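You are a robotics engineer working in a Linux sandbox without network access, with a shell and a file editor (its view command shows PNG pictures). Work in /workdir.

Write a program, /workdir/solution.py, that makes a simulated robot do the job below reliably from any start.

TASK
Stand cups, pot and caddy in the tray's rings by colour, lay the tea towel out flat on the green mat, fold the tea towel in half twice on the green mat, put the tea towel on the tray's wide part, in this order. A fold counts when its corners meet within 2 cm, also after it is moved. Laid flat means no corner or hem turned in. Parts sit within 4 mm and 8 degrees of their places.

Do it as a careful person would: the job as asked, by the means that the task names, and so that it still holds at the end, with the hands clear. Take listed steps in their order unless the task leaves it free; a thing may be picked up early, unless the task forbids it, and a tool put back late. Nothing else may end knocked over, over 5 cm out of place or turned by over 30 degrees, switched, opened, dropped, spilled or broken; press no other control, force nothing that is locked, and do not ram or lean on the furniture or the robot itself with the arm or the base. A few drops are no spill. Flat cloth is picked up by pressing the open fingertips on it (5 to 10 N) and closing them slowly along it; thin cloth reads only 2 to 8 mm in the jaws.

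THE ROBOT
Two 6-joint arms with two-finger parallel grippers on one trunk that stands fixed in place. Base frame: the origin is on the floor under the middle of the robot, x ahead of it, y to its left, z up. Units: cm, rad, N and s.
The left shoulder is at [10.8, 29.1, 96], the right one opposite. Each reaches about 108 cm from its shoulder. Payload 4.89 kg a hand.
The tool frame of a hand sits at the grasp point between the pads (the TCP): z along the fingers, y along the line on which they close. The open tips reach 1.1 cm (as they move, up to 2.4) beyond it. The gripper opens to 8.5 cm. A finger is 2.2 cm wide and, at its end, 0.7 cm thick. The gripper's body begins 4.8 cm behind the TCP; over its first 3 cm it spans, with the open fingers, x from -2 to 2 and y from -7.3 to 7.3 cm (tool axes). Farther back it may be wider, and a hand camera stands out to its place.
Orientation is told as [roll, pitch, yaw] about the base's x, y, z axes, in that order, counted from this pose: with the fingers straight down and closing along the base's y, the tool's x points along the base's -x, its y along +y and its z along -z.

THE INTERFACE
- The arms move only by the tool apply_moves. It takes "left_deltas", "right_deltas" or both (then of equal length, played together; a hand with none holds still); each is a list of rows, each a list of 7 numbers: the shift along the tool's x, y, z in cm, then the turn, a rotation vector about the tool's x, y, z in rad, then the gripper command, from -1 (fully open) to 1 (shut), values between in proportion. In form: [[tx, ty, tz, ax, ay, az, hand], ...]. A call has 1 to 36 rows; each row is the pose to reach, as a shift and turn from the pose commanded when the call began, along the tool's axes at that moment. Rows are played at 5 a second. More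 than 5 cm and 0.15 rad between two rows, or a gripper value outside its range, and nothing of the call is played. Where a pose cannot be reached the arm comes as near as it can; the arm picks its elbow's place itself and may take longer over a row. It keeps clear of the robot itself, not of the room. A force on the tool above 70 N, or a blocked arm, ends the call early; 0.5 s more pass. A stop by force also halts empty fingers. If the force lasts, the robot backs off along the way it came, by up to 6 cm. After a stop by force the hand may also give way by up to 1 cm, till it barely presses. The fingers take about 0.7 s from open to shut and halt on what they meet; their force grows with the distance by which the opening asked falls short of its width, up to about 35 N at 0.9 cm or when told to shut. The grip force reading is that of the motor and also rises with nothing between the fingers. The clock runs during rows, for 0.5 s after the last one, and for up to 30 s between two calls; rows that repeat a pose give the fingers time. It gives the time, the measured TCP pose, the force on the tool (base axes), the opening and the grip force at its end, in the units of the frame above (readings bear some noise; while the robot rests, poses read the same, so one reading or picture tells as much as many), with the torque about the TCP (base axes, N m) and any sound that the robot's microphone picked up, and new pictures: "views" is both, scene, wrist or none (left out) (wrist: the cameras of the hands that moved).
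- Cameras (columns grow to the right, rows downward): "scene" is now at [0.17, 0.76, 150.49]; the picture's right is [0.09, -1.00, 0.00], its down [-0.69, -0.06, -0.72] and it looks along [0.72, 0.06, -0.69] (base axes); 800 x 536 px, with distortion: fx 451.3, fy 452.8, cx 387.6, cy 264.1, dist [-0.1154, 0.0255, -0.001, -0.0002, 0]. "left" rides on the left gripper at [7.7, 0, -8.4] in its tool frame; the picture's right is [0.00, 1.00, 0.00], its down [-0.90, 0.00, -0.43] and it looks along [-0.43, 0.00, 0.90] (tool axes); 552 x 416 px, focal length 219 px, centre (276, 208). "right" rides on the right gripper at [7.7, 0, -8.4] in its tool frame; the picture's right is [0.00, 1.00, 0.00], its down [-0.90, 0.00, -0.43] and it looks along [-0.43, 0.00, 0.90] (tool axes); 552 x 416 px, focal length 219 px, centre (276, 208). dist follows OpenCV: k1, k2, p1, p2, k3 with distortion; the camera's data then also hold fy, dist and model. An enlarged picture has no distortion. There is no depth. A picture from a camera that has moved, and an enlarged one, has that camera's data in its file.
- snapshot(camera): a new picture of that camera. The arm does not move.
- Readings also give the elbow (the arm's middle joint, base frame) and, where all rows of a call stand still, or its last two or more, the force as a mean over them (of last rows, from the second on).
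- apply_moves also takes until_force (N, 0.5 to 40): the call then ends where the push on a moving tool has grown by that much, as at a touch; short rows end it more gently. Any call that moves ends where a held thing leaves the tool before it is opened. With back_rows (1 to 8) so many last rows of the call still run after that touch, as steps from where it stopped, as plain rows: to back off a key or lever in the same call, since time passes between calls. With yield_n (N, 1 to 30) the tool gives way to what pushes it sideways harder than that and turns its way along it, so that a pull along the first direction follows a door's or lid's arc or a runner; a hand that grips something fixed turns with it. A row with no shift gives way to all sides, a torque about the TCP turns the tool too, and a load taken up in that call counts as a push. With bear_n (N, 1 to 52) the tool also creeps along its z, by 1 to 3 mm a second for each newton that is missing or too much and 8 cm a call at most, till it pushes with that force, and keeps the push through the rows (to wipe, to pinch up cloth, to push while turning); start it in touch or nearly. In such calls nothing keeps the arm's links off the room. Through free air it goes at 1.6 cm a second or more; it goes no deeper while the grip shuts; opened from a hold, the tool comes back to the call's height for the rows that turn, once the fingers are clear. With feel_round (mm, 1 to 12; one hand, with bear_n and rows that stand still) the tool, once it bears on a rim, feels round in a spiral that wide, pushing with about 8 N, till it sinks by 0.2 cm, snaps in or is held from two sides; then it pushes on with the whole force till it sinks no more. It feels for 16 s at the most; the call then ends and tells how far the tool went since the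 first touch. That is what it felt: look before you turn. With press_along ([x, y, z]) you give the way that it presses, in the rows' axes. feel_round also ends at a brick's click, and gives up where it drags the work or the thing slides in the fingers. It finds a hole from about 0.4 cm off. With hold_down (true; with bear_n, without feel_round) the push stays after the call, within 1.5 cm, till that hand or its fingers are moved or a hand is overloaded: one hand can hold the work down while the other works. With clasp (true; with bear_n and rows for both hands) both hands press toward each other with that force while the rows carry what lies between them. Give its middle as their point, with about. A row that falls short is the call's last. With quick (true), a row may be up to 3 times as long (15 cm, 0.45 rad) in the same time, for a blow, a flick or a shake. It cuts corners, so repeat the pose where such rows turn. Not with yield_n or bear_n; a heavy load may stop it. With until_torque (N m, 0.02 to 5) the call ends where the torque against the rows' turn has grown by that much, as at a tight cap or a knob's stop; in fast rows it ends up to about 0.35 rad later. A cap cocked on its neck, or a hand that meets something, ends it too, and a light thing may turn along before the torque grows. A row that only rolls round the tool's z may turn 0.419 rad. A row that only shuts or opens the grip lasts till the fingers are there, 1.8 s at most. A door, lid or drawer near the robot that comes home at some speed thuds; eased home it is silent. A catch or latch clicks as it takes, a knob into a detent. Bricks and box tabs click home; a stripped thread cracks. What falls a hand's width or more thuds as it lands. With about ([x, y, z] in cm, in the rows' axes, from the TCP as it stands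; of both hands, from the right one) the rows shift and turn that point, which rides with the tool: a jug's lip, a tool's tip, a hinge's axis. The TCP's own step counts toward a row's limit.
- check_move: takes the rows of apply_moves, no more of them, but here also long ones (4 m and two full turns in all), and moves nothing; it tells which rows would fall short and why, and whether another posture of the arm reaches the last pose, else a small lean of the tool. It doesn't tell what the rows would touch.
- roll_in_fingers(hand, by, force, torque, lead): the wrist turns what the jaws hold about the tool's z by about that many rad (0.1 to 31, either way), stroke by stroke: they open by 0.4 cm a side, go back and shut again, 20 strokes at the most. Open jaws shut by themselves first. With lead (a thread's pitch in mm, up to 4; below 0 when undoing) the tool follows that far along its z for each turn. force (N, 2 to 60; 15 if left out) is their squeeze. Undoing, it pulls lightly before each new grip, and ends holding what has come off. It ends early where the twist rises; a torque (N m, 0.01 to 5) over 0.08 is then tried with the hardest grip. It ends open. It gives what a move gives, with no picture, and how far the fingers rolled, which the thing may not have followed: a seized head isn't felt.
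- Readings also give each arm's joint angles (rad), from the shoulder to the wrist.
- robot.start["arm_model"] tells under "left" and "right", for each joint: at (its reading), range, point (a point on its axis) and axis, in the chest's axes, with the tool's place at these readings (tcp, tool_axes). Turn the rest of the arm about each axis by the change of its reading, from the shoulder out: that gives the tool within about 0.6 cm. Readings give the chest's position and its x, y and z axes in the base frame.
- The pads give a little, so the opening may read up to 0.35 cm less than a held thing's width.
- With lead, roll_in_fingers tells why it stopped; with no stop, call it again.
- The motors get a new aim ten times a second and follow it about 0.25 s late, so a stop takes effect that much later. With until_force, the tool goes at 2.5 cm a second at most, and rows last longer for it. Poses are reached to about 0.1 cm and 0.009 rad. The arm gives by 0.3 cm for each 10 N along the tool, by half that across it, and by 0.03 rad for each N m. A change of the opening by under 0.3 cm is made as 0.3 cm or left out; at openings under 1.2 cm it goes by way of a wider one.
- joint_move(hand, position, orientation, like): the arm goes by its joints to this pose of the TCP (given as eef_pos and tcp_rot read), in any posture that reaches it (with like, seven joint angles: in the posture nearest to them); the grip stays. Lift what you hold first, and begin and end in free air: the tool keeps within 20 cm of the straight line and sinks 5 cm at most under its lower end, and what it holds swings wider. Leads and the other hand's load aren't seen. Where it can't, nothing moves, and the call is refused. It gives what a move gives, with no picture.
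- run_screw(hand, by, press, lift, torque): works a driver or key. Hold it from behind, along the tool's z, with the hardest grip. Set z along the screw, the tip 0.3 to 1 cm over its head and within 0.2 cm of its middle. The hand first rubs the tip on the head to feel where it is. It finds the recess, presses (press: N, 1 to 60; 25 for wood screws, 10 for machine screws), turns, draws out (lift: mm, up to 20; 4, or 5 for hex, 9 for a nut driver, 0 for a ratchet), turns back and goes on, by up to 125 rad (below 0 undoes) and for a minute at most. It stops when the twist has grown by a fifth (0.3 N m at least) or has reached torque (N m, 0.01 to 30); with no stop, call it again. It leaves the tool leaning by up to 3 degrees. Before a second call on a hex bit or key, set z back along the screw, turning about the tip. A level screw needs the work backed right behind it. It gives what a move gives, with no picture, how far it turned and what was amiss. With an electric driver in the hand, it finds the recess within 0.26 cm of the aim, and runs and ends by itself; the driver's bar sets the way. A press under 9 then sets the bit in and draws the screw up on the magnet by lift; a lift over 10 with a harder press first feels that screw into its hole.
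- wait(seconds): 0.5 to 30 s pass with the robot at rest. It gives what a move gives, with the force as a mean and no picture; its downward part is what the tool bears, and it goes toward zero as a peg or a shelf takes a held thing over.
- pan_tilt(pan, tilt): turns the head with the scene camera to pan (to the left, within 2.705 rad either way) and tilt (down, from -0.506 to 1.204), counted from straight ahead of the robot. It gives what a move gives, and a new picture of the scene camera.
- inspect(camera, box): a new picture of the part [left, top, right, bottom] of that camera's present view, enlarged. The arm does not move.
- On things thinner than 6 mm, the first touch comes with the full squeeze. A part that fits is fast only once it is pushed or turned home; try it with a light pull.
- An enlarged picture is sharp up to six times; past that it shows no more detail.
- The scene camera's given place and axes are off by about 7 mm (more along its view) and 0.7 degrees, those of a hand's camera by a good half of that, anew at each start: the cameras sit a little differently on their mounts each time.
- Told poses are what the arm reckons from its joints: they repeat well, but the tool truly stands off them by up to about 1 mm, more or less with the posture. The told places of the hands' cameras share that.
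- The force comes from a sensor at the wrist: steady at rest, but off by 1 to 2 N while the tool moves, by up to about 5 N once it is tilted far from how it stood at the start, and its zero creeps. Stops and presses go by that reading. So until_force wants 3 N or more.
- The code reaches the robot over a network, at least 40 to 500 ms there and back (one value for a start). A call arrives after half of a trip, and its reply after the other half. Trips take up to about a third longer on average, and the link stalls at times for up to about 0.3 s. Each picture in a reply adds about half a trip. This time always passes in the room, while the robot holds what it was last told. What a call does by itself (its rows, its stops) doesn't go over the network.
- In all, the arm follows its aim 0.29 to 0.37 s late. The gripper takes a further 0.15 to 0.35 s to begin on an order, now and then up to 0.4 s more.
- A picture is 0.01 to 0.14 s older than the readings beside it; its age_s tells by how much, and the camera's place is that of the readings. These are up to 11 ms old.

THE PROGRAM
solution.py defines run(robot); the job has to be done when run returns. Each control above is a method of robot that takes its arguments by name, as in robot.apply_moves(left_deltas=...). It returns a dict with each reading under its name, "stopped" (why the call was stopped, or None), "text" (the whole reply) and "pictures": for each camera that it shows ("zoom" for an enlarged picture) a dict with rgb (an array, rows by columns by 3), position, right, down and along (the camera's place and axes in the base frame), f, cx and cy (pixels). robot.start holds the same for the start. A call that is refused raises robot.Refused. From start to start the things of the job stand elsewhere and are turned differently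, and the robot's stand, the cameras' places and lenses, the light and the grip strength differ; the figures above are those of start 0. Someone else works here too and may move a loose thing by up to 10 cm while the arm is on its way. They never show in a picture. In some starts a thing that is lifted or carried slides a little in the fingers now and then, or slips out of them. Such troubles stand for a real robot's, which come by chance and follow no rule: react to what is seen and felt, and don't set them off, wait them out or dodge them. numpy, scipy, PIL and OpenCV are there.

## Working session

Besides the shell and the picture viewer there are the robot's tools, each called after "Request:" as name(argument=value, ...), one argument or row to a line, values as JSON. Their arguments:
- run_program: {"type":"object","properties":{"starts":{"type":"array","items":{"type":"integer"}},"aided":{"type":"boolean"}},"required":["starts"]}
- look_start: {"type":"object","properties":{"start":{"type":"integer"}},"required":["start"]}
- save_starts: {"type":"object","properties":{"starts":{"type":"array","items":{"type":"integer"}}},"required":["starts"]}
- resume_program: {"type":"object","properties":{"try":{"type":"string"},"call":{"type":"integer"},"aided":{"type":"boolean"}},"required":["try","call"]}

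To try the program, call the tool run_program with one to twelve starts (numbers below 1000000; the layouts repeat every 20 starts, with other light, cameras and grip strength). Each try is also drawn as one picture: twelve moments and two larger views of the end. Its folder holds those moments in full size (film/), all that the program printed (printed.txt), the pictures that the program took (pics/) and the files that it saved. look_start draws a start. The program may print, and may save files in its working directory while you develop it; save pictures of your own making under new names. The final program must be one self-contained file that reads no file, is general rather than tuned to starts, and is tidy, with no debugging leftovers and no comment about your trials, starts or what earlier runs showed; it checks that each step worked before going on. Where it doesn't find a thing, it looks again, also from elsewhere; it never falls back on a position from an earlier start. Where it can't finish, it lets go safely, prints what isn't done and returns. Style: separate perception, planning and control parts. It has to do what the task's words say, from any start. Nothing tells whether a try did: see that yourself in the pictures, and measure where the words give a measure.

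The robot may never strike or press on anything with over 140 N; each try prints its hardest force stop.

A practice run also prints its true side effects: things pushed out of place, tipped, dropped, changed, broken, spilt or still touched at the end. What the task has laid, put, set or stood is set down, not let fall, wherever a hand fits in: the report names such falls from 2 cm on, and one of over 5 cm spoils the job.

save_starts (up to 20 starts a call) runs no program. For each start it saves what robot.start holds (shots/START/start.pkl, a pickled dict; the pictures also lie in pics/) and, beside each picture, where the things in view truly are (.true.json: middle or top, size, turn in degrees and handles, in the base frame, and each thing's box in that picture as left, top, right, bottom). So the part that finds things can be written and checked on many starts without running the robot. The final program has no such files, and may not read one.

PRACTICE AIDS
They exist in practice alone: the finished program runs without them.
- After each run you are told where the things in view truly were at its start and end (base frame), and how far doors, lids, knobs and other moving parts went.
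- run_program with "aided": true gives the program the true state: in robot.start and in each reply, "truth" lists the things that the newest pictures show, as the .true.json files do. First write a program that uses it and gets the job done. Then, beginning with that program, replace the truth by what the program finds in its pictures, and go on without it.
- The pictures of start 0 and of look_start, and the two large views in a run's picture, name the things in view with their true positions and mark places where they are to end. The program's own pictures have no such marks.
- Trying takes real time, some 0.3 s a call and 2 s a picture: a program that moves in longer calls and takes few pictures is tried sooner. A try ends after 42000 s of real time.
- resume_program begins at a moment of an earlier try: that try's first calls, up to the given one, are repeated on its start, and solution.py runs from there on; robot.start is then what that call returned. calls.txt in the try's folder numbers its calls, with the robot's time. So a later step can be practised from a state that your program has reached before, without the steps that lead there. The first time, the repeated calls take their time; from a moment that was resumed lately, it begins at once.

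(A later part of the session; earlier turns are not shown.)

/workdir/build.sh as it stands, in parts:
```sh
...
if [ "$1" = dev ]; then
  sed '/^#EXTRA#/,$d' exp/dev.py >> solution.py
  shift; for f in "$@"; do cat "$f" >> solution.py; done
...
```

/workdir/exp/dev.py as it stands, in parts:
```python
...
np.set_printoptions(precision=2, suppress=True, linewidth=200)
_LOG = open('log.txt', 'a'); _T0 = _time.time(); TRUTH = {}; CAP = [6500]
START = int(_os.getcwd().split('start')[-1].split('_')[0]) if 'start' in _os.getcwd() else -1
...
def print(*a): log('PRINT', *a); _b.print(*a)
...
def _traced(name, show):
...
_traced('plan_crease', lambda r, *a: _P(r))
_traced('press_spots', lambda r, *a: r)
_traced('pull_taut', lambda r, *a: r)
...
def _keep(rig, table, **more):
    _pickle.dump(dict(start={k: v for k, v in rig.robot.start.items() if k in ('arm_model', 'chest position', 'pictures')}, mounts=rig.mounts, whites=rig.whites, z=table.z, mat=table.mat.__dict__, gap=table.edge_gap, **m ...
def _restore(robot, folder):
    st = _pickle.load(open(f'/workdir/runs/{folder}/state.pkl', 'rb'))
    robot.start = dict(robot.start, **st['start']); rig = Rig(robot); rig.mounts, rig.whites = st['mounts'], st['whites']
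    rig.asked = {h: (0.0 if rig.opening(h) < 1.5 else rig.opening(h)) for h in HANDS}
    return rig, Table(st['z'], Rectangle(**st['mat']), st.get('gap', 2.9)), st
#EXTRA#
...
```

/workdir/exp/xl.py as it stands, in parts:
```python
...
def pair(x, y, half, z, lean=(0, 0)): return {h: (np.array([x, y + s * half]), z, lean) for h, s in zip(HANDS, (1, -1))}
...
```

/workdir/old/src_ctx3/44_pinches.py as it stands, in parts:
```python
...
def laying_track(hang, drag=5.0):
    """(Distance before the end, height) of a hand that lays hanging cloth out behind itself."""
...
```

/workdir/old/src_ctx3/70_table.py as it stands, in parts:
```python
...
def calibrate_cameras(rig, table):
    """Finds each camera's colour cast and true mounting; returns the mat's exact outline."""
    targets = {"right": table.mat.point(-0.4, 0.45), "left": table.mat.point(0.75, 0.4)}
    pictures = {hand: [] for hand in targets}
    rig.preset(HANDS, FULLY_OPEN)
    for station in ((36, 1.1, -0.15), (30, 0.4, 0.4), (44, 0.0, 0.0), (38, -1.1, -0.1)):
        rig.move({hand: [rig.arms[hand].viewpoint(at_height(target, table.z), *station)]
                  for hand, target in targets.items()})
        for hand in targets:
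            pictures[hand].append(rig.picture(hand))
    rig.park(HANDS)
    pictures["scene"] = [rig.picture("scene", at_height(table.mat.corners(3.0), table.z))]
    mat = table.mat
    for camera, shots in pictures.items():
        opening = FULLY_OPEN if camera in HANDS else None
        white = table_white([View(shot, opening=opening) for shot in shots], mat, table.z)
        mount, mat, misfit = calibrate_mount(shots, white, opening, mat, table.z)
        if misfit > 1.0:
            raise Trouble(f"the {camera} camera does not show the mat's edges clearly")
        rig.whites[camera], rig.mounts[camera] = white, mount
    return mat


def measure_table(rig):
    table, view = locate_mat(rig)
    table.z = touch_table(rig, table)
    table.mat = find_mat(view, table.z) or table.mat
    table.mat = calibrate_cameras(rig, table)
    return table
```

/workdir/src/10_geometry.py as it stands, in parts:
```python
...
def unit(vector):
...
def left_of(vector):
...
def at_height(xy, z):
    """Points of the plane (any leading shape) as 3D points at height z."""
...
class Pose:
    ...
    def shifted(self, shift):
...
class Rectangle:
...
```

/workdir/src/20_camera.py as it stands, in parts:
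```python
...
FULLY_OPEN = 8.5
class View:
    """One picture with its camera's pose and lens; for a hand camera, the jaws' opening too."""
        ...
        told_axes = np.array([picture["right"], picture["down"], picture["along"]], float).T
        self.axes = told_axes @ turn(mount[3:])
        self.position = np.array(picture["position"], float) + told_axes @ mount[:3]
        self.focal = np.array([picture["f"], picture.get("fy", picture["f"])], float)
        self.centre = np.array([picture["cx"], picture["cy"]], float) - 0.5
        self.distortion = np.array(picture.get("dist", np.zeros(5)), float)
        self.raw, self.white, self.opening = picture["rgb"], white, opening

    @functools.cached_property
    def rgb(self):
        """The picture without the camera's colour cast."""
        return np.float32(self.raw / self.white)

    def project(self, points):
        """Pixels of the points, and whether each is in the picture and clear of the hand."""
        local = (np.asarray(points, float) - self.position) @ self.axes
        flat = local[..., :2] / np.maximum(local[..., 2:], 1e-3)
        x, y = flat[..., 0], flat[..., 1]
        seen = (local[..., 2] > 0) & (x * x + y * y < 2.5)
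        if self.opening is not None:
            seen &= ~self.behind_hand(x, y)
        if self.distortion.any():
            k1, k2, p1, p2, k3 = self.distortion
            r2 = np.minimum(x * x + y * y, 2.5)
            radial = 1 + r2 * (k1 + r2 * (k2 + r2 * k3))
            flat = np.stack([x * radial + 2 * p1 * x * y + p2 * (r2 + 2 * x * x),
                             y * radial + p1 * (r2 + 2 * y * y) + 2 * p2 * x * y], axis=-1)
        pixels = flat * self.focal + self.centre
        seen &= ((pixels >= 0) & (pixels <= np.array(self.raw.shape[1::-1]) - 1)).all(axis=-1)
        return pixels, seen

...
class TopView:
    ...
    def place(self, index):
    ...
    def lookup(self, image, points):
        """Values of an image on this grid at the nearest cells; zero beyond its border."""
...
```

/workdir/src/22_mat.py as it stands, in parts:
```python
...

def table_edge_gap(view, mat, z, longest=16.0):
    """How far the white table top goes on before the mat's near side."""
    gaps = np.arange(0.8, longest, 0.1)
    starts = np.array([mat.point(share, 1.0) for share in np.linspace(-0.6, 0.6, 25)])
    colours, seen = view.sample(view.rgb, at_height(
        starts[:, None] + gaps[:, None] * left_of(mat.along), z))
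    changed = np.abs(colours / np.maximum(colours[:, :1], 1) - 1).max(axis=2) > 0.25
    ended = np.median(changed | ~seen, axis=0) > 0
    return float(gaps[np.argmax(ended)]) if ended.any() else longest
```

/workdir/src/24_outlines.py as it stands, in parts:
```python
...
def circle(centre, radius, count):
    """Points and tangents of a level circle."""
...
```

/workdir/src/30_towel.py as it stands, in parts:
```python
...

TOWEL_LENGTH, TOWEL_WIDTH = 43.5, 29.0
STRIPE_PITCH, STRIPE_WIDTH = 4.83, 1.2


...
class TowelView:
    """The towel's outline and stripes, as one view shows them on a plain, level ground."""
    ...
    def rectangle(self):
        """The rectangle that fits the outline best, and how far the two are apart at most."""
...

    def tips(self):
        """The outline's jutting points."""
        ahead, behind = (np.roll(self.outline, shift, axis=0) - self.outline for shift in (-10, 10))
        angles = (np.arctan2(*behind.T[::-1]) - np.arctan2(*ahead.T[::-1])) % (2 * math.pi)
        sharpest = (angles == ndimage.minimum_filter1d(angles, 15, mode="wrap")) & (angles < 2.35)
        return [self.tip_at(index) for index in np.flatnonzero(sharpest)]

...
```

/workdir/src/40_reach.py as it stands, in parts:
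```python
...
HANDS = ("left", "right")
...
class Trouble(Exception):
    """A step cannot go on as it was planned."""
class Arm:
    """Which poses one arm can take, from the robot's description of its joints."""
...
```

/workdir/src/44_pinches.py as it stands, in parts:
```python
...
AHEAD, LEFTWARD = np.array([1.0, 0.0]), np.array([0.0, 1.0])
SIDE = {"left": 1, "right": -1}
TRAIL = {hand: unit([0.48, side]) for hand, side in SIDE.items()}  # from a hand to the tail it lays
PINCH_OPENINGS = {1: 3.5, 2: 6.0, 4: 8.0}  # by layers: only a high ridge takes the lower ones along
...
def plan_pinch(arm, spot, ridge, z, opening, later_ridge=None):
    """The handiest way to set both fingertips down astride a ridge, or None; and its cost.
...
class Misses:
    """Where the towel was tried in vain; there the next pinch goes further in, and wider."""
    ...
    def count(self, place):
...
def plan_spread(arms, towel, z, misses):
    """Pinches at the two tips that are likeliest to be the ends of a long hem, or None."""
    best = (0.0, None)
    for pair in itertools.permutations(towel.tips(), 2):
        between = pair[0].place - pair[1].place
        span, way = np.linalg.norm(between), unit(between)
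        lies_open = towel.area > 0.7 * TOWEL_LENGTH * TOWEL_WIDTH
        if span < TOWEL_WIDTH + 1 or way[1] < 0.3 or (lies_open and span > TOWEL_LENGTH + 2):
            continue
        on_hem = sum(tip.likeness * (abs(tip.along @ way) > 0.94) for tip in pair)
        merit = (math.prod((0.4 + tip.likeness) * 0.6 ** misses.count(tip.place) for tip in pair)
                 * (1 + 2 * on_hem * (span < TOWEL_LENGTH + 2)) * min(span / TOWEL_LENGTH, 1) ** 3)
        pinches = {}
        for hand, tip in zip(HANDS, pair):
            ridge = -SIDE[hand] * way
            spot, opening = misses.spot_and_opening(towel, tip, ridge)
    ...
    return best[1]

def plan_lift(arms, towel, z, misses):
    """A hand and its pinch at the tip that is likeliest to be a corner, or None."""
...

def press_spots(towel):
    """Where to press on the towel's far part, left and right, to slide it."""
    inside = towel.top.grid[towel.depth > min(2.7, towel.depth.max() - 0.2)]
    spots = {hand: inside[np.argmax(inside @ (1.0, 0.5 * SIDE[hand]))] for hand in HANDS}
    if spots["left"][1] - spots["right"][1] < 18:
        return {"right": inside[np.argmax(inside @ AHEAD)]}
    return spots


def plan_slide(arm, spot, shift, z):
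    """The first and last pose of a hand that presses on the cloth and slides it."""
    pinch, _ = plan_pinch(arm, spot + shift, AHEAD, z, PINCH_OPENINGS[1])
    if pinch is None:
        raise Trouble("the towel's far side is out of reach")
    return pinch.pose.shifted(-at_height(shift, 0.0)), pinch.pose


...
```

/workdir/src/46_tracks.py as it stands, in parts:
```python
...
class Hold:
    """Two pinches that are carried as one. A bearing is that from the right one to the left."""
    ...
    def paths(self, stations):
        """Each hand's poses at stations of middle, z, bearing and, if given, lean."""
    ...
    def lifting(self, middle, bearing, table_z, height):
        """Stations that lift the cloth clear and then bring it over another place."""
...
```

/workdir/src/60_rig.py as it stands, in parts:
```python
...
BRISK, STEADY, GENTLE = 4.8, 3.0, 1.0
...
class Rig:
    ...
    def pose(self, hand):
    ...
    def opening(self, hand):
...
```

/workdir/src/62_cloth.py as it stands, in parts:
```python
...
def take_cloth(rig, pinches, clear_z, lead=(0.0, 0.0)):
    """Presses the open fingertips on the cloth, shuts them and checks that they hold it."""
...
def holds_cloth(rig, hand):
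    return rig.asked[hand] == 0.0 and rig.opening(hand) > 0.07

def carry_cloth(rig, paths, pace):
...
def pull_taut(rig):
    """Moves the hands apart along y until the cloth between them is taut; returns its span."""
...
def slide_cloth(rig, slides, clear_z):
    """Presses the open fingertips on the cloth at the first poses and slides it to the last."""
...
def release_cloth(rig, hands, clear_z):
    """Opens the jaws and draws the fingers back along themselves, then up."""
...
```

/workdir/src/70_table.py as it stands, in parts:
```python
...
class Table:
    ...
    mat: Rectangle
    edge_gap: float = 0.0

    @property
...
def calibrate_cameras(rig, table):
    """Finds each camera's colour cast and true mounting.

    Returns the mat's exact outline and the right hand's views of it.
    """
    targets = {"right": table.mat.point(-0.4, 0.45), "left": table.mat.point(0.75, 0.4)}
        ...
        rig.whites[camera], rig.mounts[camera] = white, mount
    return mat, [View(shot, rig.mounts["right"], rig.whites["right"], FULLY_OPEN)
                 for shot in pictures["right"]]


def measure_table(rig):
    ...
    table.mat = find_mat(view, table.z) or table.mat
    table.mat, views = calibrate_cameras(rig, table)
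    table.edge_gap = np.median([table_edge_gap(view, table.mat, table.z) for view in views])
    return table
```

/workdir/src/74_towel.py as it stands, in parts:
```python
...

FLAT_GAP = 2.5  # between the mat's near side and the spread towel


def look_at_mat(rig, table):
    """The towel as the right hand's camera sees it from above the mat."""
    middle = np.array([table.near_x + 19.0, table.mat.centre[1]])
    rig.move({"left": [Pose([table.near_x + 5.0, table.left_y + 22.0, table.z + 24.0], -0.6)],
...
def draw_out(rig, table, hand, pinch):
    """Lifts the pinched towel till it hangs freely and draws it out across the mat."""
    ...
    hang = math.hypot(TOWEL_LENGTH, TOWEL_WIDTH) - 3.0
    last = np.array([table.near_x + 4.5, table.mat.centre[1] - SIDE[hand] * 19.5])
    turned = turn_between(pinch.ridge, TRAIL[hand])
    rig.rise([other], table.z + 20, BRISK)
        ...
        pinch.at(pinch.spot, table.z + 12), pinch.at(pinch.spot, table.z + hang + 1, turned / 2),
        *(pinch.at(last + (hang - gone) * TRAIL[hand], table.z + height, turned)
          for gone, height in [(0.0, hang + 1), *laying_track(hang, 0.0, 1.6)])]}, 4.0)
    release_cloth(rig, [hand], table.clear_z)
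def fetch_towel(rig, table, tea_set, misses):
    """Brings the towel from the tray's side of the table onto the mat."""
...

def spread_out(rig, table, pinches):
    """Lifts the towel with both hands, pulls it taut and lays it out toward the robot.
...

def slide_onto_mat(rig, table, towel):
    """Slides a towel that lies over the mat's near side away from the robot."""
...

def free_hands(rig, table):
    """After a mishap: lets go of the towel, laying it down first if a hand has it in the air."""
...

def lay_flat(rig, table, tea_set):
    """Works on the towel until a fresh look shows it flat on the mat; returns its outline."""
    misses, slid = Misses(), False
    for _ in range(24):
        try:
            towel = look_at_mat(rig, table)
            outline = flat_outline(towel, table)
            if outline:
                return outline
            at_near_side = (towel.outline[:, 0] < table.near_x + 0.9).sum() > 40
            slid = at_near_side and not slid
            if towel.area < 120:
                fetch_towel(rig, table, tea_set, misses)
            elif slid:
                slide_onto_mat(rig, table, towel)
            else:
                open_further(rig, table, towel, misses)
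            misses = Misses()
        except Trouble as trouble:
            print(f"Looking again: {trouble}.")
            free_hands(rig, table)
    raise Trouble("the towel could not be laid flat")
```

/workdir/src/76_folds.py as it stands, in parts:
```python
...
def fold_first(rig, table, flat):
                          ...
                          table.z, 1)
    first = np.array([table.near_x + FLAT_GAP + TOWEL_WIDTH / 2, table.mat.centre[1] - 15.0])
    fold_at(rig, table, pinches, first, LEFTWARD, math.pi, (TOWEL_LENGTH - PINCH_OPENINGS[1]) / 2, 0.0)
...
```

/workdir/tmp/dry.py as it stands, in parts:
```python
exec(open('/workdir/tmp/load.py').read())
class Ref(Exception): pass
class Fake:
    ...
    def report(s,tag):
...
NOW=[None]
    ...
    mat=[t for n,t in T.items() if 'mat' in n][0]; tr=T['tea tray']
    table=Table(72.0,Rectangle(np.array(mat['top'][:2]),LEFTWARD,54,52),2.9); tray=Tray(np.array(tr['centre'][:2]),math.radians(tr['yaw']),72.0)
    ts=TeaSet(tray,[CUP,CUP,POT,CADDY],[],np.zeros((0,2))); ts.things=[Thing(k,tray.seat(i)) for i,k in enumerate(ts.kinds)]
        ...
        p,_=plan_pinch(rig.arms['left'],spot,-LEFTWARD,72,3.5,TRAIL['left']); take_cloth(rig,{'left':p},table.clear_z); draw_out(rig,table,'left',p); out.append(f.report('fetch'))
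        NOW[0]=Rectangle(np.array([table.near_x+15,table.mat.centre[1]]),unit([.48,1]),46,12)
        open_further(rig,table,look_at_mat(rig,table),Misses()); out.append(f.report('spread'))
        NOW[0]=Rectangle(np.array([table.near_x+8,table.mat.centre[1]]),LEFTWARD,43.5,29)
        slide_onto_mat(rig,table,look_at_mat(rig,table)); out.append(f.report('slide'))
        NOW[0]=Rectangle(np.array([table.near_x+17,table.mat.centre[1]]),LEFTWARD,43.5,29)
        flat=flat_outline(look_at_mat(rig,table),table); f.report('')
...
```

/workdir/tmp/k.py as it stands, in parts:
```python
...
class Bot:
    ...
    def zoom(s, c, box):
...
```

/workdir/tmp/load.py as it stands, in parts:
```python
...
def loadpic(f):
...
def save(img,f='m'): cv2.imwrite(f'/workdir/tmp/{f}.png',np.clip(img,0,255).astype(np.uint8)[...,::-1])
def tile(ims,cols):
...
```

View /workdir/runs/020_start15/film.png

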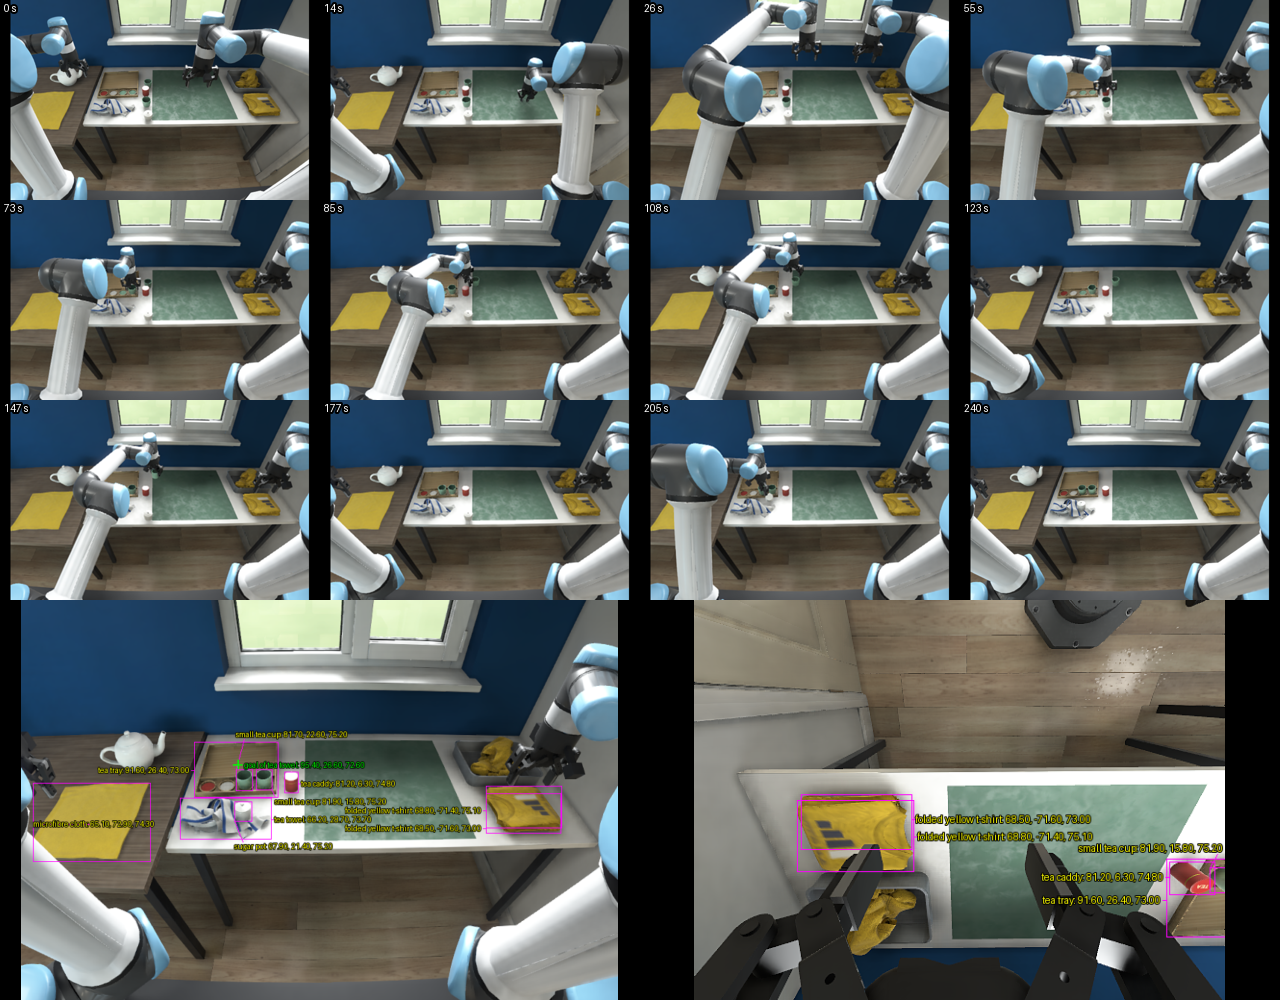

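```bash
cd /workdir; for r in 003 006; do for d in runs/${r}_*; do echo -n "$d "; stat -c %y $d/film.png | cut -c12-19 | tr '\n' ' '; grep -o 'real *[0-9]*' $d/log.txt 2>/dev/null | tail -1; echo; done; done | grep .; grep 'plan_spread\|look_at_mat\|pull_taut\|press_sp' runs/020_start12/log.txt | sed -e 's/np.float64(\([^)]*\))/\1/g; s/array(\(\[[^]]*\]\))/\1/g; s/, /,/g; s/  */ /g' | tail -14 | cut -c1-170; ls runs/020_start12/pics | grep zoom.png | tr '\n' ' '; sed -n 110,223p src/26_things.py; cat src/24_outlines.py
```

```text
runs/003_start0 00:00:00 
runs/003_start1 00:00:00 
runs/003_start2 00:00:00 
runs/003_start3 00:00:00 
runs/003_start4 00:00:00 
runs/003_start5 00:00:00 
runs/003_start6 00:00:00 
runs/003_start7 00:00:00 
runs/006_start0 00:00:00 real   121
runs/006_start12 00:00:00 real   133
runs/006_start14 00:00:00 real   126
runs/006_start16 00:00:00 real   144
runs/006_start3 00:00:00 real   120
runs/006_start5 00:00:00 real   114
runs/006_start7 00:00:00 real   118
runs/006_start9 00:00:00 real   120
 > plan_spread {'left': ([74.07, 3.83],'yaw',-1.84,'lean',[-0.,-0.],'op',3.5),'right': ([ 63.11,-37.32],'yaw',1.3,'lean',[0.,0.],'op',3.5)}
 > pull_taut 47.94979699961861
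 > look_at_mat top6 area 288 [ 62.64 -12.38] 33.3 x 8.3 dir 88 misfit 6.2 SPREAD [28.1 15.5 42.6 36.2 49.8 22.3]
 > press_spots {'left': [69.44,-6.53],'right': [ 62.99,-25.73]}
 > look_at_mat top7 area 752 [ 71.85 -13.56] 40.8 x 19.7 dir 75 misfit 6.5 SPREAD [29.1 26. 43. 43.4 51.3 21.8]
 > plan_spread {'left': ([85.09,-6.25],'yaw',-2.38,'lean',[0.18,0.17],'op',3.5),'right': ([ 61.3 ,-30.65],'yaw',0.76,'lean',[0.,0.],'op',3.5)}
 > pull_taut 38.319402848083335
 > look_at_mat top8 area 289 [ 65.65 -12.39] 30.3 x 14.0 dir 89 misfit 11.6 SPREAD [27. 18.8 24.6 42.1 42.6 26.3]
 > press_spots {'right': [72.59,-0.68]}
 > look_at_mat top9 area 542 [ 71.8 -11.98] 38.5 x 17.0 dir 66 misfit 10.8 SPREAD [23.6 19.1 25.7 42. 44.6 26. ]
 > plan_spread {'left': ([88. ,-0.65],'yaw',-2.37,'lean',[0.14,0.14],'op',3.5),'right': ([ 59.93,-29.2 ],'yaw',0.77,'lean',[0.,0.],'op',3.5)}
 > pull_taut 49.427091768397574
 > look_at_mat top10 area 0 SPREAD [ 8.4 26.4 25.3 38.7 41.2 28.7]
 > look_at_mat top11 area 0 SPREAD [ 8.4 26.4 25.3 38.7 41.2 28.7]
026_zoom.png 028_zoom.png 099_zoom.png 107_zoom.png 127_zoom.png 141_zoom.png 148_zoom.png 162_zoom.png 175_zoom.png 181_zoom.png 194_zoom.png 201_zoom.png 213_zoom.png 228_zoom.png 
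    def outline_in(view, pose):
        points, tangents = posed(pose).outline()
        shown = ~hidden_by(view, points, things) & view.project(points)[1]
        return points[shown], tangents[shown]

    def moved(points, pose, change):
        pivot = at_height(pose[:2], 0.0)
        return (points - pivot) @ turn(change[2] / 10 * UP).T + pivot + at_height(change, 0.0)

    def best_near(edge_maps, pose, span, step):
        shifts, options = square_of_shifts(span, step), []
        for twist in np.arange(-span, span + step / 2, step):
            scores = best_agreement(edge_maps, lambda view: outline_in(view, pose + twist * UP),
                                    shifts)
            options.append((scores.max(), pose + shifts[np.argmax(scores)] + twist * UP))
        return max(options, key=lambda option: option[0])

    edge_maps = [Edges(view, at_height(tray.centre, tray.table_z), 0.05) for view in views]
    pose = best_near(edge_maps, np.r_[tray.centre, 10 * tray.yaw], reach, 0.1)[1]
    pose = fit_outline(edge_maps, outline_in, moved, pose, (0.18, 0.12))
    return posed(pose), best_near(edge_maps, pose, 0.0, 1.0)[0]


def find_tray(views, low, high, z):
    """The tray within a region, or None."""
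    tops = [TopView(view, low, high, z + 1.2, 0.5) for view in views]
    wood = np.mean([np.float32(is_wood(top.rgb) & top.seen) for top in tops], axis=0)
    inside, around = disc(27), disc(42) - np.pad(disc(36), 6)
    density = (cv2.filter2D(wood, -1, inside / inside.sum(), borderType=cv2.BORDER_CONSTANT)
               - cv2.filter2D(wood, -1, around / around.sum(), borderType=cv2.BORDER_CONSTANT) / 2)
    centre = tops[0].place(np.unravel_index(np.argmax(density), density.shape))
    edge_maps = [Edges(view, at_height(centre, z), 0.4) for view in views]
    shifts, options = square_of_shifts(4.0, 0.5), []
    for yaw in np.radians(np.arange(0, 360, 3)):
        outline = Tray(centre, yaw, z).outline(fine=False)
        scores = best_agreement(edge_maps, lambda view: outline, shifts)
        options.append((scores.max(), Tray(centre + shifts[np.argmax(scores), :2], yaw, z)))
    tray, fit = refine_tray(views, max(options, key=lambda option: option[0])[1])
    return tray if fit > 0.35 else None


def ring_kinds(views, tray):
    """The kind of thing whose colour each ring's floor has; None if they don't make the set."""
    votes = np.zeros((4, len(KINDS)))
    for view, ring in itertools.product(views, range(4)):
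        colours, seen = view.sample(view.rgb, tray.seat(ring) + square_of_shifts(1.0, 0.5))
        votes[ring] += [(kind.has_colour(colours) & seen).sum() for kind in KINDS]
    kinds = [KINDS[index] for index in np.argmax(votes, axis=1)]
    return kinds if all(kinds.count(kind) == kind.count for kind in KINDS) else None


def colour_share(views, kind, feet):
    """How much of the flank has the kind's colour, if such a thing stood at each foot."""
    matching, shown = np.zeros(len(feet)), np.zeros(len(feet))
    for view in views:
        facing = at_height(view.position - feet, 0.0)
        facing /= np.linalg.norm(facing, axis=1, keepdims=True)
        aside = np.cross(UP, facing)
        spots = np.array([feet + 1.6 * facing + step * aside + z * UP
                          for step in (-1.2, 0.0, 1.2) for z in (2.0, 3.3)])
        colours, seen = view.sample(view.rgb, spots)
        matching += (kind.has_colour(colours) & seen).sum(axis=0)
        shown += seen.sum(axis=0)
    return matching / np.maximum(shown, 6)


def refine_thing(views, thing, reach, plane=np.eye(3)[:2]):
    """A thing's exact place near a guess, with how well it fits (0 to 1).

    It is looked for along the two directions of plane: over the table, unless told otherwise.
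    """
    kind, shifts = thing.kind, square_of_shifts(reach, 0.1)[:, :2] @ plane
    edge_maps = [Edges(view, thing.foot, 0.06) for view in views]
    scores = best_agreement(edge_maps, lambda view: kind.outline(view, thing.foot), shifts)
    foot = fit_outline(edge_maps, kind.outline,
                       lambda points, _, change: points + plane @ change @ plane,
                       thing.foot + shifts[np.argmax(scores)], (0.2, 0.12))
    score = best_agreement(edge_maps, lambda view: kind.outline(view, foot), np.zeros((1, 3)))
    return Thing(kind, foot, float(score[0]))


def search_kind(views, kind, low, high, tray):
    """Places in a region where a thing of this kind seems to stand, the likeliest first."""
    block = 4.8
    edge_maps = [Edges(view, at_height((low + high) / 2, tray.table_z), 0.22) for view in views]
    shifts, candidates = square_of_shifts(block / 2, 0.3), []
    for xy in itertools.product(*(np.arange(a + block / 2, b, block) for a, b in zip(low, high))):
        middle = at_height(xy, tray.ground_at(xy))
        likely = shifts[colour_share(views, kind, middle + shifts) > 0.45]
        if len(likely):
            scores = best_agreement(edge_maps, lambda view: kind.outline(view, middle), likely)
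            candidates.append(Thing(kind, middle + likely[np.argmax(scores)], scores.max()))
    found = []
    for rough in apart(candidates)[:kind.count + 3]:
        foot = at_height(rough.foot, tray.ground_at(rough.foot))
        found.append(refine_thing(views, Thing(kind, foot), 0.5))
    return [thing for thing in apart(found) if thing.score > 0.3]


def apart(things):
    """The things by falling score, without those that overlap a better one."""
    kept = []
    for thing in sorted(things, key=lambda thing: -thing.score):
        if all(distance(thing.foot[:2], other.foot[:2]) > 4.5 for other in kept):
            kept.append(thing)
    return kept


def find_things(views, low, high, tray):
    """The cups, pot and caddy that stand in a region; some may be missing."""
    found = apart(thing for kind in KINDS for thing in search_kind(views, kind, low, high, tray))
    return [thing for kind in KINDS
            for thing in [other for other in found if other.kind is kind][:kind.count]]


# ======================================================================================
# Perception: matching the outlines of known shapes to a picture's edges
# ======================================================================================

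class Edges:
    """The colour edges of a view, blurred to about `grain` cm at the distance of `near`."""

    def __init__(self, view, near, grain):
        self.view = view
        self.pixels_per_cm = view.focal[0] / distance(view.position, near)
        blur = max(0.8, grain * self.pixels_per_cm)
        smooth = cv2.GaussianBlur(np.log(view.rgb + 25.0), (0, 0), max(0.8, blur / 2))
        dx, dy = (cv2.Sobel(smooth, cv2.CV_32F, *order) for order in ((1, 0), (0, 1)))
        tensor = np.dstack([(dx * dx + dy * dy).sum(axis=2), (dx * dx - dy * dy).sum(axis=2),
                            2 * (dx * dy).sum(axis=2)])
        self.tensor = cv2.GaussianBlur(tensor, (0, 0), blur / 2)
        noise = 1.5 * np.median(self.tensor[..., 0]) + 1e-4
        self.direction = np.float32(self.tensor[..., 1:] / (self.tensor[..., :1] + noise))

    def normals(self, points, tangents):
        step = self.view.project(points + 0.05 * tangents)[0] - self.view.project(points)[0]
        step /= np.maximum(np.linalg.norm(step, axis=-1, keepdims=True), 1e-9)
        return np.stack([-step[..., 1], step[..., 0]], axis=-1)

    @staticmethod
    def doubled(normals):
        x, y = normals[..., 0], normals[..., 1]
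        return np.stack([x * x - y * y, 2 * x * y], axis=-1)

    def agreement(self, points, tangents, shifts):
        """For each shift of an outline: summed edge agreement, and how many points are seen."""
        wanted = self.doubled(self.normals(points, tangents))
        found, seen = self.view.sample(self.direction, points + shifts[:, None])
        return ((found * wanted).sum(axis=-1) * seen).sum(axis=-1), seen.sum(axis=-1)

    def nearest(self, points, tangents, reach):
        """The strongest edge within reach across each outline point: pixel, normal, weight."""
        pixels, seen = self.view.project(points)
        normals = self.normals(points, tangents)
        offsets = np.linspace(-1, 1, 25) * max(reach * self.pixels_per_cm, 1.5)
        lines = np.float32(pixels[:, None] + offsets[:, None] * normals[:, None])
        wanted = self.doubled(normals)[:, None]
        across = (cv2.remap(self.tensor, lines, None, cv2.INTER_CUBIC)[..., 1:] * wanted).sum(-1)
        aligned = (cv2.remap(self.direction, lines, None, cv2.INTER_LINEAR) * wanted).sum(-1)
        peaks = (across >= np.roll(across, 1, axis=1)) & (across >= np.roll(across, -1, axis=1))
        peaks[:, [0, -1]] = False
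        merit = peaks * np.maximum(across, 0) ** 0.25 * (1.2 - (offsets / offsets[-1]) ** 2)
        rows, best = np.arange(len(points)), np.argmax(merit, axis=1)
        weights = np.maximum(aligned[rows, best], 0) * peaks[rows, best] * seen
        return lines[rows, best], normals, weights


def best_agreement(edge_maps, outline_in, shifts):
    """Mean agreement (-1 to 1) of an outline over several views, for each shift."""
    total, count = np.zeros(len(shifts)), np.zeros(len(shifts))
    for edges in edge_maps:
        points, tangents = outline_in(edges.view)
        if len(points):
            agreement, seen = edges.agreement(points, tangents, shifts)
            total += agreement / len(points)
            count += seen / len(points)
    return total / np.maximum(count, 0.6 * len(edge_maps))


def fit_outline(edge_maps, outline_in, moved, pose, reaches):
    """Refines a pose. outline_in(view, pose) gives the outline's points and tangents there,
    and moved(points, pose, change) the same points after a small change of the pose."""
    pose = np.array(pose, float)
    for reach in reaches:
        matches = []
        for edges in edge_maps:
            points, tangents = outline_in(edges.view, pose)
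            if len(points):
                matches.append((edges, points, *edges.nearest(points, tangents, reach)))

        def misfits(change):
            parts = [weights / edges.pixels_per_cm * (normals * (
                edges.view.project(moved(points, pose, change))[0] - pixels)).sum(axis=1)
                for edges, points, pixels, normals, weights in matches]
            return np.concatenate(parts + [0.02 * change])

        pose = pose + optimize.least_squares(misfits, np.zeros(len(pose)), loss="cauchy",
                                             f_scale=reach / 4).x
    return pose


def circle(centre, radius, count):
    """Points and tangents of a level circle."""
    angles = np.arange(count) * 2 * math.pi / count
    outward = at_height(np.stack([np.cos(angles), np.sin(angles)], axis=1), 0.0)
    return centre + radius * outward, np.cross(UP, outward)


def silhouette(view, foot, profile, count):
    """Points and tangents along the outer outline of a convex, upright, round body."""
    cloud = np.concatenate([circle(foot + z * UP, radius, 48)[0] for z, radius in profile])
    local = (cloud - view.position) @ view.axes
    if local[:, 2].min() < 1:
        return np.zeros((0, 3)), np.zeros((0, 3))
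    flat = np.float32(1000 * local[:, :2] / local[:, 2:])
    order = cv2.convexHull(flat, returnPoints=False)[:, 0]
    order = np.append(order, order[0])
    travelled = np.r_[0, np.cumsum(np.linalg.norm(np.diff(flat[order], axis=0), axis=1))]
    stations = (np.arange(count) + 0.5) * travelled[-1] / count
    piece = np.searchsorted(travelled, stations) - 1
    share = (stations - travelled[piece]) / np.diff(travelled)[piece]
    steps = np.diff(cloud[order], axis=0)[piece]
    return (cloud[order[piece]] + share[:, None] * steps,
            steps / np.linalg.norm(steps, axis=1, keepdims=True))


def joined(outlines):
    return tuple(np.concatenate(part) for part in zip(*outlines))


def square_of_shifts(reach, step):
    line = np.arange(-reach, reach + step / 2, step)
    return at_height(np.array(list(itertools.product(line, line))), 0.0)
```

```bash
cd /workdir; cp -r src old/src_ctx4; grep -n 'def table_edge_gap' -A22 src/22_mat.py; python3 - <<'EOF'
def sub(p, *pairs):
    s=open(p).read()
    for a,b in pairs:
        assert s.count(a)==1, (p,a,s.count(a))
        s=s.replace(a,b)
    open(p,'w').write(s)
sub('src/30_towel.py',('''    def tips(self):''','''    @functools.cached_property
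    def stripe_normals(self):
        """The direction across each stripe as a complex number of twice its angle; else zero."""
        dx, dy = np.gradient(ndimage.gaussian_filter(np.float32(self.stripes), 2.0))
        doubled = ndimage.gaussian_filter((dx + 1j * dy) ** 2, 4.0)
        return self.stripes * doubled / (np.abs(doubled) + 1e-9)

    def striped_share(self, start, end):
        """The share of a line beside which stripes run along it, as they do by an open long hem."""
        across = left_of(unit(end - start))
        normals = self.top.lookup(self.stripe_normals, np.linspace(start, end, 24)[2:-2, None]
                                  + np.arange(-5.5, 5.6, 0.3)[:, None] * across)
        return ((normals / complex(*across) ** 2).real > 0.8).any(axis=1).mean()

    def tips(self):'''))
sub('src/44_pinches.py',
('TRAIL = {hand: unit([0.48, side])','TRAIL = {hand: unit([0.35, side])'),
('''        on_hem = sum(tip.likeness * (abs(tip.along @ way) > 0.94) for tip in pair)
        merit = (math.prod((0.4 + tip.likeness) * 0.6 ** misses.count(tip.place) for tip in pair)
                 * (1 + 2 * on_hem * (span < TOWEL_LENGTH + 2)) * min(span / TOWEL_LENGTH, 1) ** 3)
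''','''        in_line = sum(tip.likeness * (-SIDE[hand] * tip.along @ way > 0.92)
                      for hand, tip in zip(HANDS, pair))
        as_hem = (span < TOWEL_LENGTH + 2) * (1 + 2 * in_line) * towel.striped_share(
            pair[0].place, pair[1].place) ** 3
        merit = (math.prod((0.4 + tip.likeness) * 0.6 ** misses.count(tip.place) for tip in pair)
                 * (0.5 + as_hem) * min(span / TOWEL_LENGTH, 1) ** 3)
'''),
('''def press_spots(towel):
    """Where to press on the towel's far part, left and right, to slide it."""
    inside = towel.top.grid[towel.depth > min(2.7, towel.depth.max() - 0.2)]
    spots = {hand: inside[np.argmax(inside @ (1.0, 0.5 * SIDE[hand]))] for hand in HANDS}
    if spots["left"][1] - spots["right"][1] < 18:
        return {"right": inside[np.argmax(inside @ AHEAD)]}
    return spots


def plan_slide(arm, spot, shift, z):
    """The first and last pose of a hand that presses on the cloth and slides it."""
    pinch, _ = plan_pinch(arm, spot + shift, AHEAD, z, PINCH_OPENINGS[1])
    if pinch is None:
        raise Trouble("the towel's far side is out of reach")
    return pinch.pose.shifted(-at_height(shift, 0.0)), pinch.pose
''','''def laying_way(towel, pinches):
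    """The way in which to lay the towel out: the pinched hem has to lead, not to fold back."""
    left, right = (pinches[hand].spot for hand in HANDS)
    cloth = towel.top.grid[towel.depth > 0]
    near = np.minimum(*(np.linalg.norm(cloth - spot, axis=1) for spot in (left, right))) < 12.0
    return AHEAD if (cloth[near].mean(axis=0) - left) @ left_of(unit(left - right)) > 2.0 else -AHEAD


def plan_slide(arms, towel, way, goal_x, least, z):
    """First and last poses of hands that press near the towel's leading corners and slide
    them the given way, to goal_x but at least so far."""
    inside = towel.top.grid[towel.depth > 2.7]
    spots = {hand: inside[np.argmax(inside @ (way + SIDE[hand] * LEFTWARD))] for hand in HANDS}
    if spots["left"][1] - spots["right"][1] < 20:
        raise Trouble("the towel offers no two corners to slide it by")
    wanted = np.array([(goal_x - spot[0]) * way[0] - 2.7 for spot in spots.values()])
    shifts = np.clip(wanted.mean(), least, 12.0) + np.clip(wanted - wanted.mean(), -2.0, 2.0)
    slides = {}
    for (hand, spot), shift in zip(spots.items(), shifts):
        ends = at_height([spot, spot + shift * way], 0.0)
        farther = ends[np.argmax(ends[:, 0])]
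        pinch, _ = plan_pinch(arms[hand], farther[:2], AHEAD, z, PINCH_OPENINGS[1])
        if pinch is None:
            raise Trouble("the towel's far side is out of reach")
        slides[hand] = [pinch.pose.shifted(end - farther) for end in ends]
    return slides
'''))
sub('src/62_cloth.py',("rig.opening(hand) > 0.07","rig.opening(hand) > 0.12"))
sub('src/70_table.py',("    edge_gap: float = 0.0\n",""),
('''    """Finds each camera's colour cast and true mounting.

    Returns the mat's exact outline and the right hand's views of it.
    """''','''    """Finds each camera's colour cast and true mounting; returns the mat's exact outline."""'''),
('''    return mat, [View(shot, rig.mounts["right"], rig.whites["right"], FULLY_OPEN)
                 for shot in pictures["right"]]
''','''    return mat
'''),
('''    table.mat, views = calibrate_cameras(rig, table)
    table.edge_gap = np.median([table_edge_gap(view, table.mat, table.z) for view in views])
''','''    table.mat = calibrate_cameras(rig, table)
'''))
s=open('src/22_mat.py').read(); i=s.index('\n\ndef table_edge_gap'); j=s.find('\n\n\ndef ',i+5)
open('src/22_mat.py','w').write(s[:i]+(s[j+1:] if j>0 else ''))
s=open('src/74_towel.py').read()
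i=s.index('def spread_out'); j=s.index('def free_hands')
s=s[:i]+'''def spread_out(rig, table, pinches, way):
    """Lifts the towel with both hands, pulls it taut and lays it out the given way."""
    take_cloth(rig, pinches, table.clear_z)
    hold, hang, drag = Hold(pinches), TOWEL_WIDTH - 4.2, 8.0
    first = flat_middle(table) - (hang + drag) / 2 * way
    stations = [(first + gone * way, table.z + height, math.pi / 2)
                for gone, height in laying_track(hang, drag, 2.0)]
    hold.span -= 1.5
    carry_cloth(rig, hold.paths(hold.lifting(first, math.pi / 2, table.z, hang + 2.5)), 4.0)
    hold.span = pull_taut(rig) - 0.5
    carry_cloth(rig, hold.paths(stations), STEADY)
    if hold.span > TOWEL_LENGTH:  # held by its diagonal, it would jut out beyond the mat
        hold.span = TOWEL_LENGTH - 1.0
        carry_cloth(rig, hold.paths(stations[-1:]), GENTLE)
    release_cloth(rig, HANDS, table.clear_z)


def slide_into_place(rig, table, towel, way, least):
    """Slides the towel over the mat, which also rolls out a trailing hem that is turned under."""
    goal = flat_middle(table) + TOWEL_WIDTH / 2 * way
    slide_cloth(rig, plan_slide(rig.arms, towel, way, goal[0], least, table.z), table.clear_z)


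def flat_outline(towel, table):
    """The towel's rectangle if it lies open and square on the mat, with nothing turned in."""
    if towel.area < 0.95 * TOWEL_AREA:
        return None
    outline, misfit = towel.rectangle()
    whole = outline.length > TOWEL_LENGTH - 0.8 and outline.width > TOWEL_WIDTH - 0.7
    handy = abs(outline.along[1]) > 0.94 and outline.centre[0] < flat_middle(table)[0] + 5.0
    return outline if whole and handy and misfit < 1.0 else None


def open_further(rig, table, towel, misses, by_one_tip):
    """Takes the towel on the mat by two tips if two are far enough apart, else by one.

    Returns the way in which both hands laid it out, if they did.
    """
    pinches = None if by_one_tip else plan_spread(rig.arms, towel, table.z, misses)
    if pinches:
        way = laying_way(towel, pinches)
        misses.places += [pinch.spot for pinch in pinches.values()]
        spread_out(rig, table, pinches, way)
        return way
    lift = plan_lift(rig.arms, towel, table.z, misses)
    if lift is None:
        raise Trouble("no tip of the towel is within reach")
    hand, pinch = lift
    misses.places.append(pinch.spot)
    take_cloth(rig, {hand: pinch}, table.clear_z)
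    draw_out(rig, table, hand, pinch)
    return None


'''+s[j:]
i=s.index('def lay_flat')
s=s[:i]+'''def lay_flat(rig, table, tea_set):
    """Works on the towel until a fresh look shows it flat on the mat; returns its outline."""
    misses, laid, pushed, lifts = Misses(), None, False, 0
    for _ in range(30):
        try:
            towel = look_at_mat(rig, table)
            outline = flat_outline(towel, table)
            if outline:
                return outline
            way, laid, is_open = laid, None, towel.area > 0.75 * TOWEL_AREA
            if towel.area < 120:
                fetch_towel(rig, table, tea_set, misses)
            elif is_open and way is not None:
                slide_into_place(rig, table, towel, -way, 6.5)
            elif is_open and not pushed and towel.outline[:, 0].min() < table.near_x + 0.7:
                pushed = True
                slide_into_place(rig, table, towel, AHEAD, 3.0)
            else:
                laid = open_further(rig, table, towel, misses, lifts % 4 == 3 and not is_open)
                pushed, lifts = False, lifts + 1
            misses = Misses()
        except Trouble as trouble:
            print(f"Looking again: {trouble}.")
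            free_hands(rig, table)
    raise Trouble("the towel could not be laid flat")
'''
s=s.replace('''FLAT_GAP = 2.5  # between the mat's near side and the spread towel
''','''def flat_middle(table):
    """Where the spread towel's middle is meant to be: on the mat's near part, in easy reach."""
    return np.array([table.near_x + 4.0 + TOWEL_WIDTH / 2, table.mat.centre[1]])
''')
s=s.replace("middle = np.array([table.near_x + 19.0, table.mat.centre[1]])","middle = flat_middle(table) + 1.5 * AHEAD")
s=s.replace('''    last = np.array([table.near_x + 4.5, table.mat.centre[1] - SIDE[hand] * 19.5])
''','''    drag = 7.0 if hand == "left" else 0.0  # only on the tray's side is the table free by the mat
    last = np.array([table.near_x + 7.0, table.mat.centre[1] - SIDE[hand] * 20.5])
''').replace("last + (hang - gone) * TRAIL[hand]","last + (hang + drag - gone) * TRAIL[hand]").replace("*laying_track(hang, 0.0, 1.6)","*laying_track(hang, drag, 1.6)")
open('src/74_towel.py','w').write(s)
sub('src/30_towel.py',("TOWEL_LENGTH, TOWEL_WIDTH = 43.5, 29.0\n","TOWEL_LENGTH, TOWEL_WIDTH = 43.5, 29.0\nTOWEL_AREA = TOWEL_LENGTH * TOWEL_WIDTH\n"))
sub('src/44_pinches.py',("0.7 * TOWEL_LENGTH * TOWEL_WIDTH","0.7 * TOWEL_AREA"))
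sub('src/76_folds.py',("first = np.array([table.near_x + FLAT_GAP + TOWEL_WIDTH / 2, table.mat.centre[1] - 15.0])","first = flat_middle(table) - 1.5 * AHEAD - 15.0 * LEFTWARD"))
sub('exp/dev.py',("gap=table.edge_gap, ",""),(", st.get('gap', 2.9))",")"),("_traced('press_spots', lambda r, *a: r)","_traced('plan_slide', lambda r, *a: {h: [p.position[:2] for p in v] for h, v in r.items()})\n_traced('laying_way', lambda r, *a: r)"),("slide_onto_mat","slide_into_place"),("_LOG = open('log.txt', 'a')","_LOG = open('log.txt', 'a'); _b.print('WALL', _time.strftime('%H:%M:%S'), file=_LOG)"))
sub('tmp/dry.py',("54,52),2.9)","54,52))"),("open_further(rig,table,look_at_mat(rig,table),Misses()); out.append(f.report('spread'))","w=open_further(rig,table,look_at_mat(rig,table),Misses(),False); out.append(f.report(f'spread{w}'))\n        NOW[0]=Rectangle(flat_middle(table),LEFTWARD,43.5,29); tv=look_at_mat(rig,table); ts_=[t for t in tv.tips() if t.place[0]>flat_middle(table)[0]]; tv.tips=lambda: ts_\n        w=open_further(rig,table,tv,Misses(),False); out.append(f.report(f'spread{w}'))"),
("unit([.48,1]),46,12)","unit([.35,1]),48,12)"),("NOW[0]=Rectangle(np.array([table.near_x+8,table.mat.centre[1]]),LEFTWARD,43.5,29)","NOW[0]=Rectangle(np.array([table.near_x+14.5,table.mat.centre[1]]),LEFTWARD,43.5,25)"),("slide_onto_mat(rig,table,look_at_mat(rig,table))","slide_into_place(rig,table,look_at_mat(rig,table),AHEAD,6.5)"),("table.near_x+17,table.mat.centre[1]]),LEFTWARD,43.5,29","table.near_x+19.5,table.mat.centre[1]]),LEFTWARD,43.5,29"))
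EOF
tail -5 src/22_mat.py; python3 tmp/dry.py 0 1 5 9 15 2>&1 | sed 's/ low[-0-9.]*//g; s/ gap[0-9][0-9]//g' | cut -c1-300
```

```text
119:def table_edge_gap(view, mat, z, longest=16.0):
120-    """How far the white table top goes on before the mat's near side."""
121-    gaps = np.arange(0.8, longest, 0.1)
122-    starts = np.array([mat.point(share, 1.0) for share in np.linspace(-0.6, 0.6, 25)])
123-    colours, seen = view.sample(view.rgb, at_height(
124-        starts[:, None] + gaps[:, None] * left_of(mat.along), z))
125-    changed = np.abs(colours / np.maximum(colours[:, :1], 1) - 1).max(axis=2) > 0.25
126-    ended = np.median(changed | ~seen, axis=0) > 0
127-    return float(gaps[np.argmax(ended)]) if ended.any() else longest
                                 z, reach) for picture in pictures]
        change = optimize.least_squares(lambda c: np.r_[misfits(c, edges), 0.3 * c / spread],
                                        change, loss="soft_l1", f_scale=scale, x_scale=spread).x
    rest = np.abs(misfits(change, edges))
    return change[:6], outline_after(change), np.median(rest) if len(rest) > 80 else math.inf
0 | [ 89.  -15.2] | fetch: t25 lean0.40 | spread[1. 0.]: t28 lean0.39 | spread[1. 0.]: t27 lean0.45 | slide: t14 lean0.31 | f1: t23 lean0.28 gap8 | f2: t25 lean0.60 gap6 | tow: t30 lean0.12 | end: t8 lean0.12
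1 | [ 79.  -15.2] | fetch: t25 lean0.16 gap8 | spread[1. 0.]: t28 lean0.16 gap8 | spread[1. 0.]: t27 lean0.00 | slide: t14 lean0.00 | f1: t23 lean0.04 gap9 | f2: t25 lean0.60 gap6 | tow: t29 lean0.00 | end: t6 lean0.00
5 | [ 84.  -20.2] | fetch: t25 lean0.44 gap8 | spread[1. 0.]: t28 lean0.43 gap8 | spread[1. 0.]: t27 lean0.20 | slide: t14 lean0.19 | f1: t23 lean0.28 gap9 | f2: t25 lean0.60 gap6 | tow: t29 lean0.24 | end: t6 lean0.08
9 | [ 84.  -10.2] | fetch: t25 lean0.24 | spread[1. 0.]: t28 lean0.12 | spread[1. 0.]: t27 lean0.08 | slide: t14 lean0.08 | f1: t23 lean0.08 gap9 | f2: t25 lean0.60 gap6 | tow: t29 lean0.12 | end: t6 lean0.08
15 | [ 84.  -25.2] | fetch: t26 lean0.72 gap7 | spread[1. 0.]: t30 lean0.70 gap7 | spread[1. 0.]: t27 lean0.35 | slide: t14 lean0.27 | f1: t23 lean0.44 gap9 | f2: t25 lean0.60 gap6 | tow: t29 lean0.24 | end: t7 lean0.08
```

```bash
cd /workdir; cat > tmp/t_sp.py <<'EOF'
exec(open('/workdir/tmp/load.py').read())
import re
ims=[]
for run in sys.argv[1:]:
    st=pickle.load(open(f'/workdir/runs/{run}/state.pkl','rb')); table=Table(st['z'],Rectangle(**st['mat']))
    arms={h:Arm(st['start'],h) for h in HANDS}
    for f in sorted(glob.glob(f'/workdir/runs/{run}/pics/*zoom.png')):
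        p=loadpic(f)
        if p['position'][2]>135 or p['position'][1]>table.left_y: continue
        tw=TowelView(View(p,st['mounts']['right'],st['whites']['right'],2.8),table.mat,table.z,is_green)
        if tw.area<120: continue
        t0=time.time(); r=plan_spread(arms,tw,table.z,Misses()); dt=time.time()-t0
        im=np.clip(tw.top.rgb*tw.top.seen[...,None],0,255).astype(np.uint8).copy()
        P=lambda p: tuple(int(round(v)) for v in ((p-tw.top.low)/tw.CELL)[::-1])
        txt=''
        if r:
            for h,q in r.items(): cv2.line(im,P(q.spot-1.75*left_of(q.ridge)),P(q.spot+1.75*left_of(q.ridge)),(255,0,0),3)
            txt=f"way {laying_way(tw,r)[0]:.0f} str {tw.striped_share(r['left'].spot,r['right'].spot):.2f}"
        l=plan_lift(arms,tw,table.z,Misses())
        if l: cv2.circle(im,P(l[1].spot),5,(255,255,0),2)
        im=np.ascontiguousarray(im[::-1,::-1])[90:]; cv2.putText(im,txt+f' {dt:.1f}s',(4,14),0,0.5,(255,255,0)); ims.append(im)
save(tile(ims,4))
EOF
python3 tmp/t_sp.py 020_start0 020_start1 020_start12
```

```text
(no output)
```

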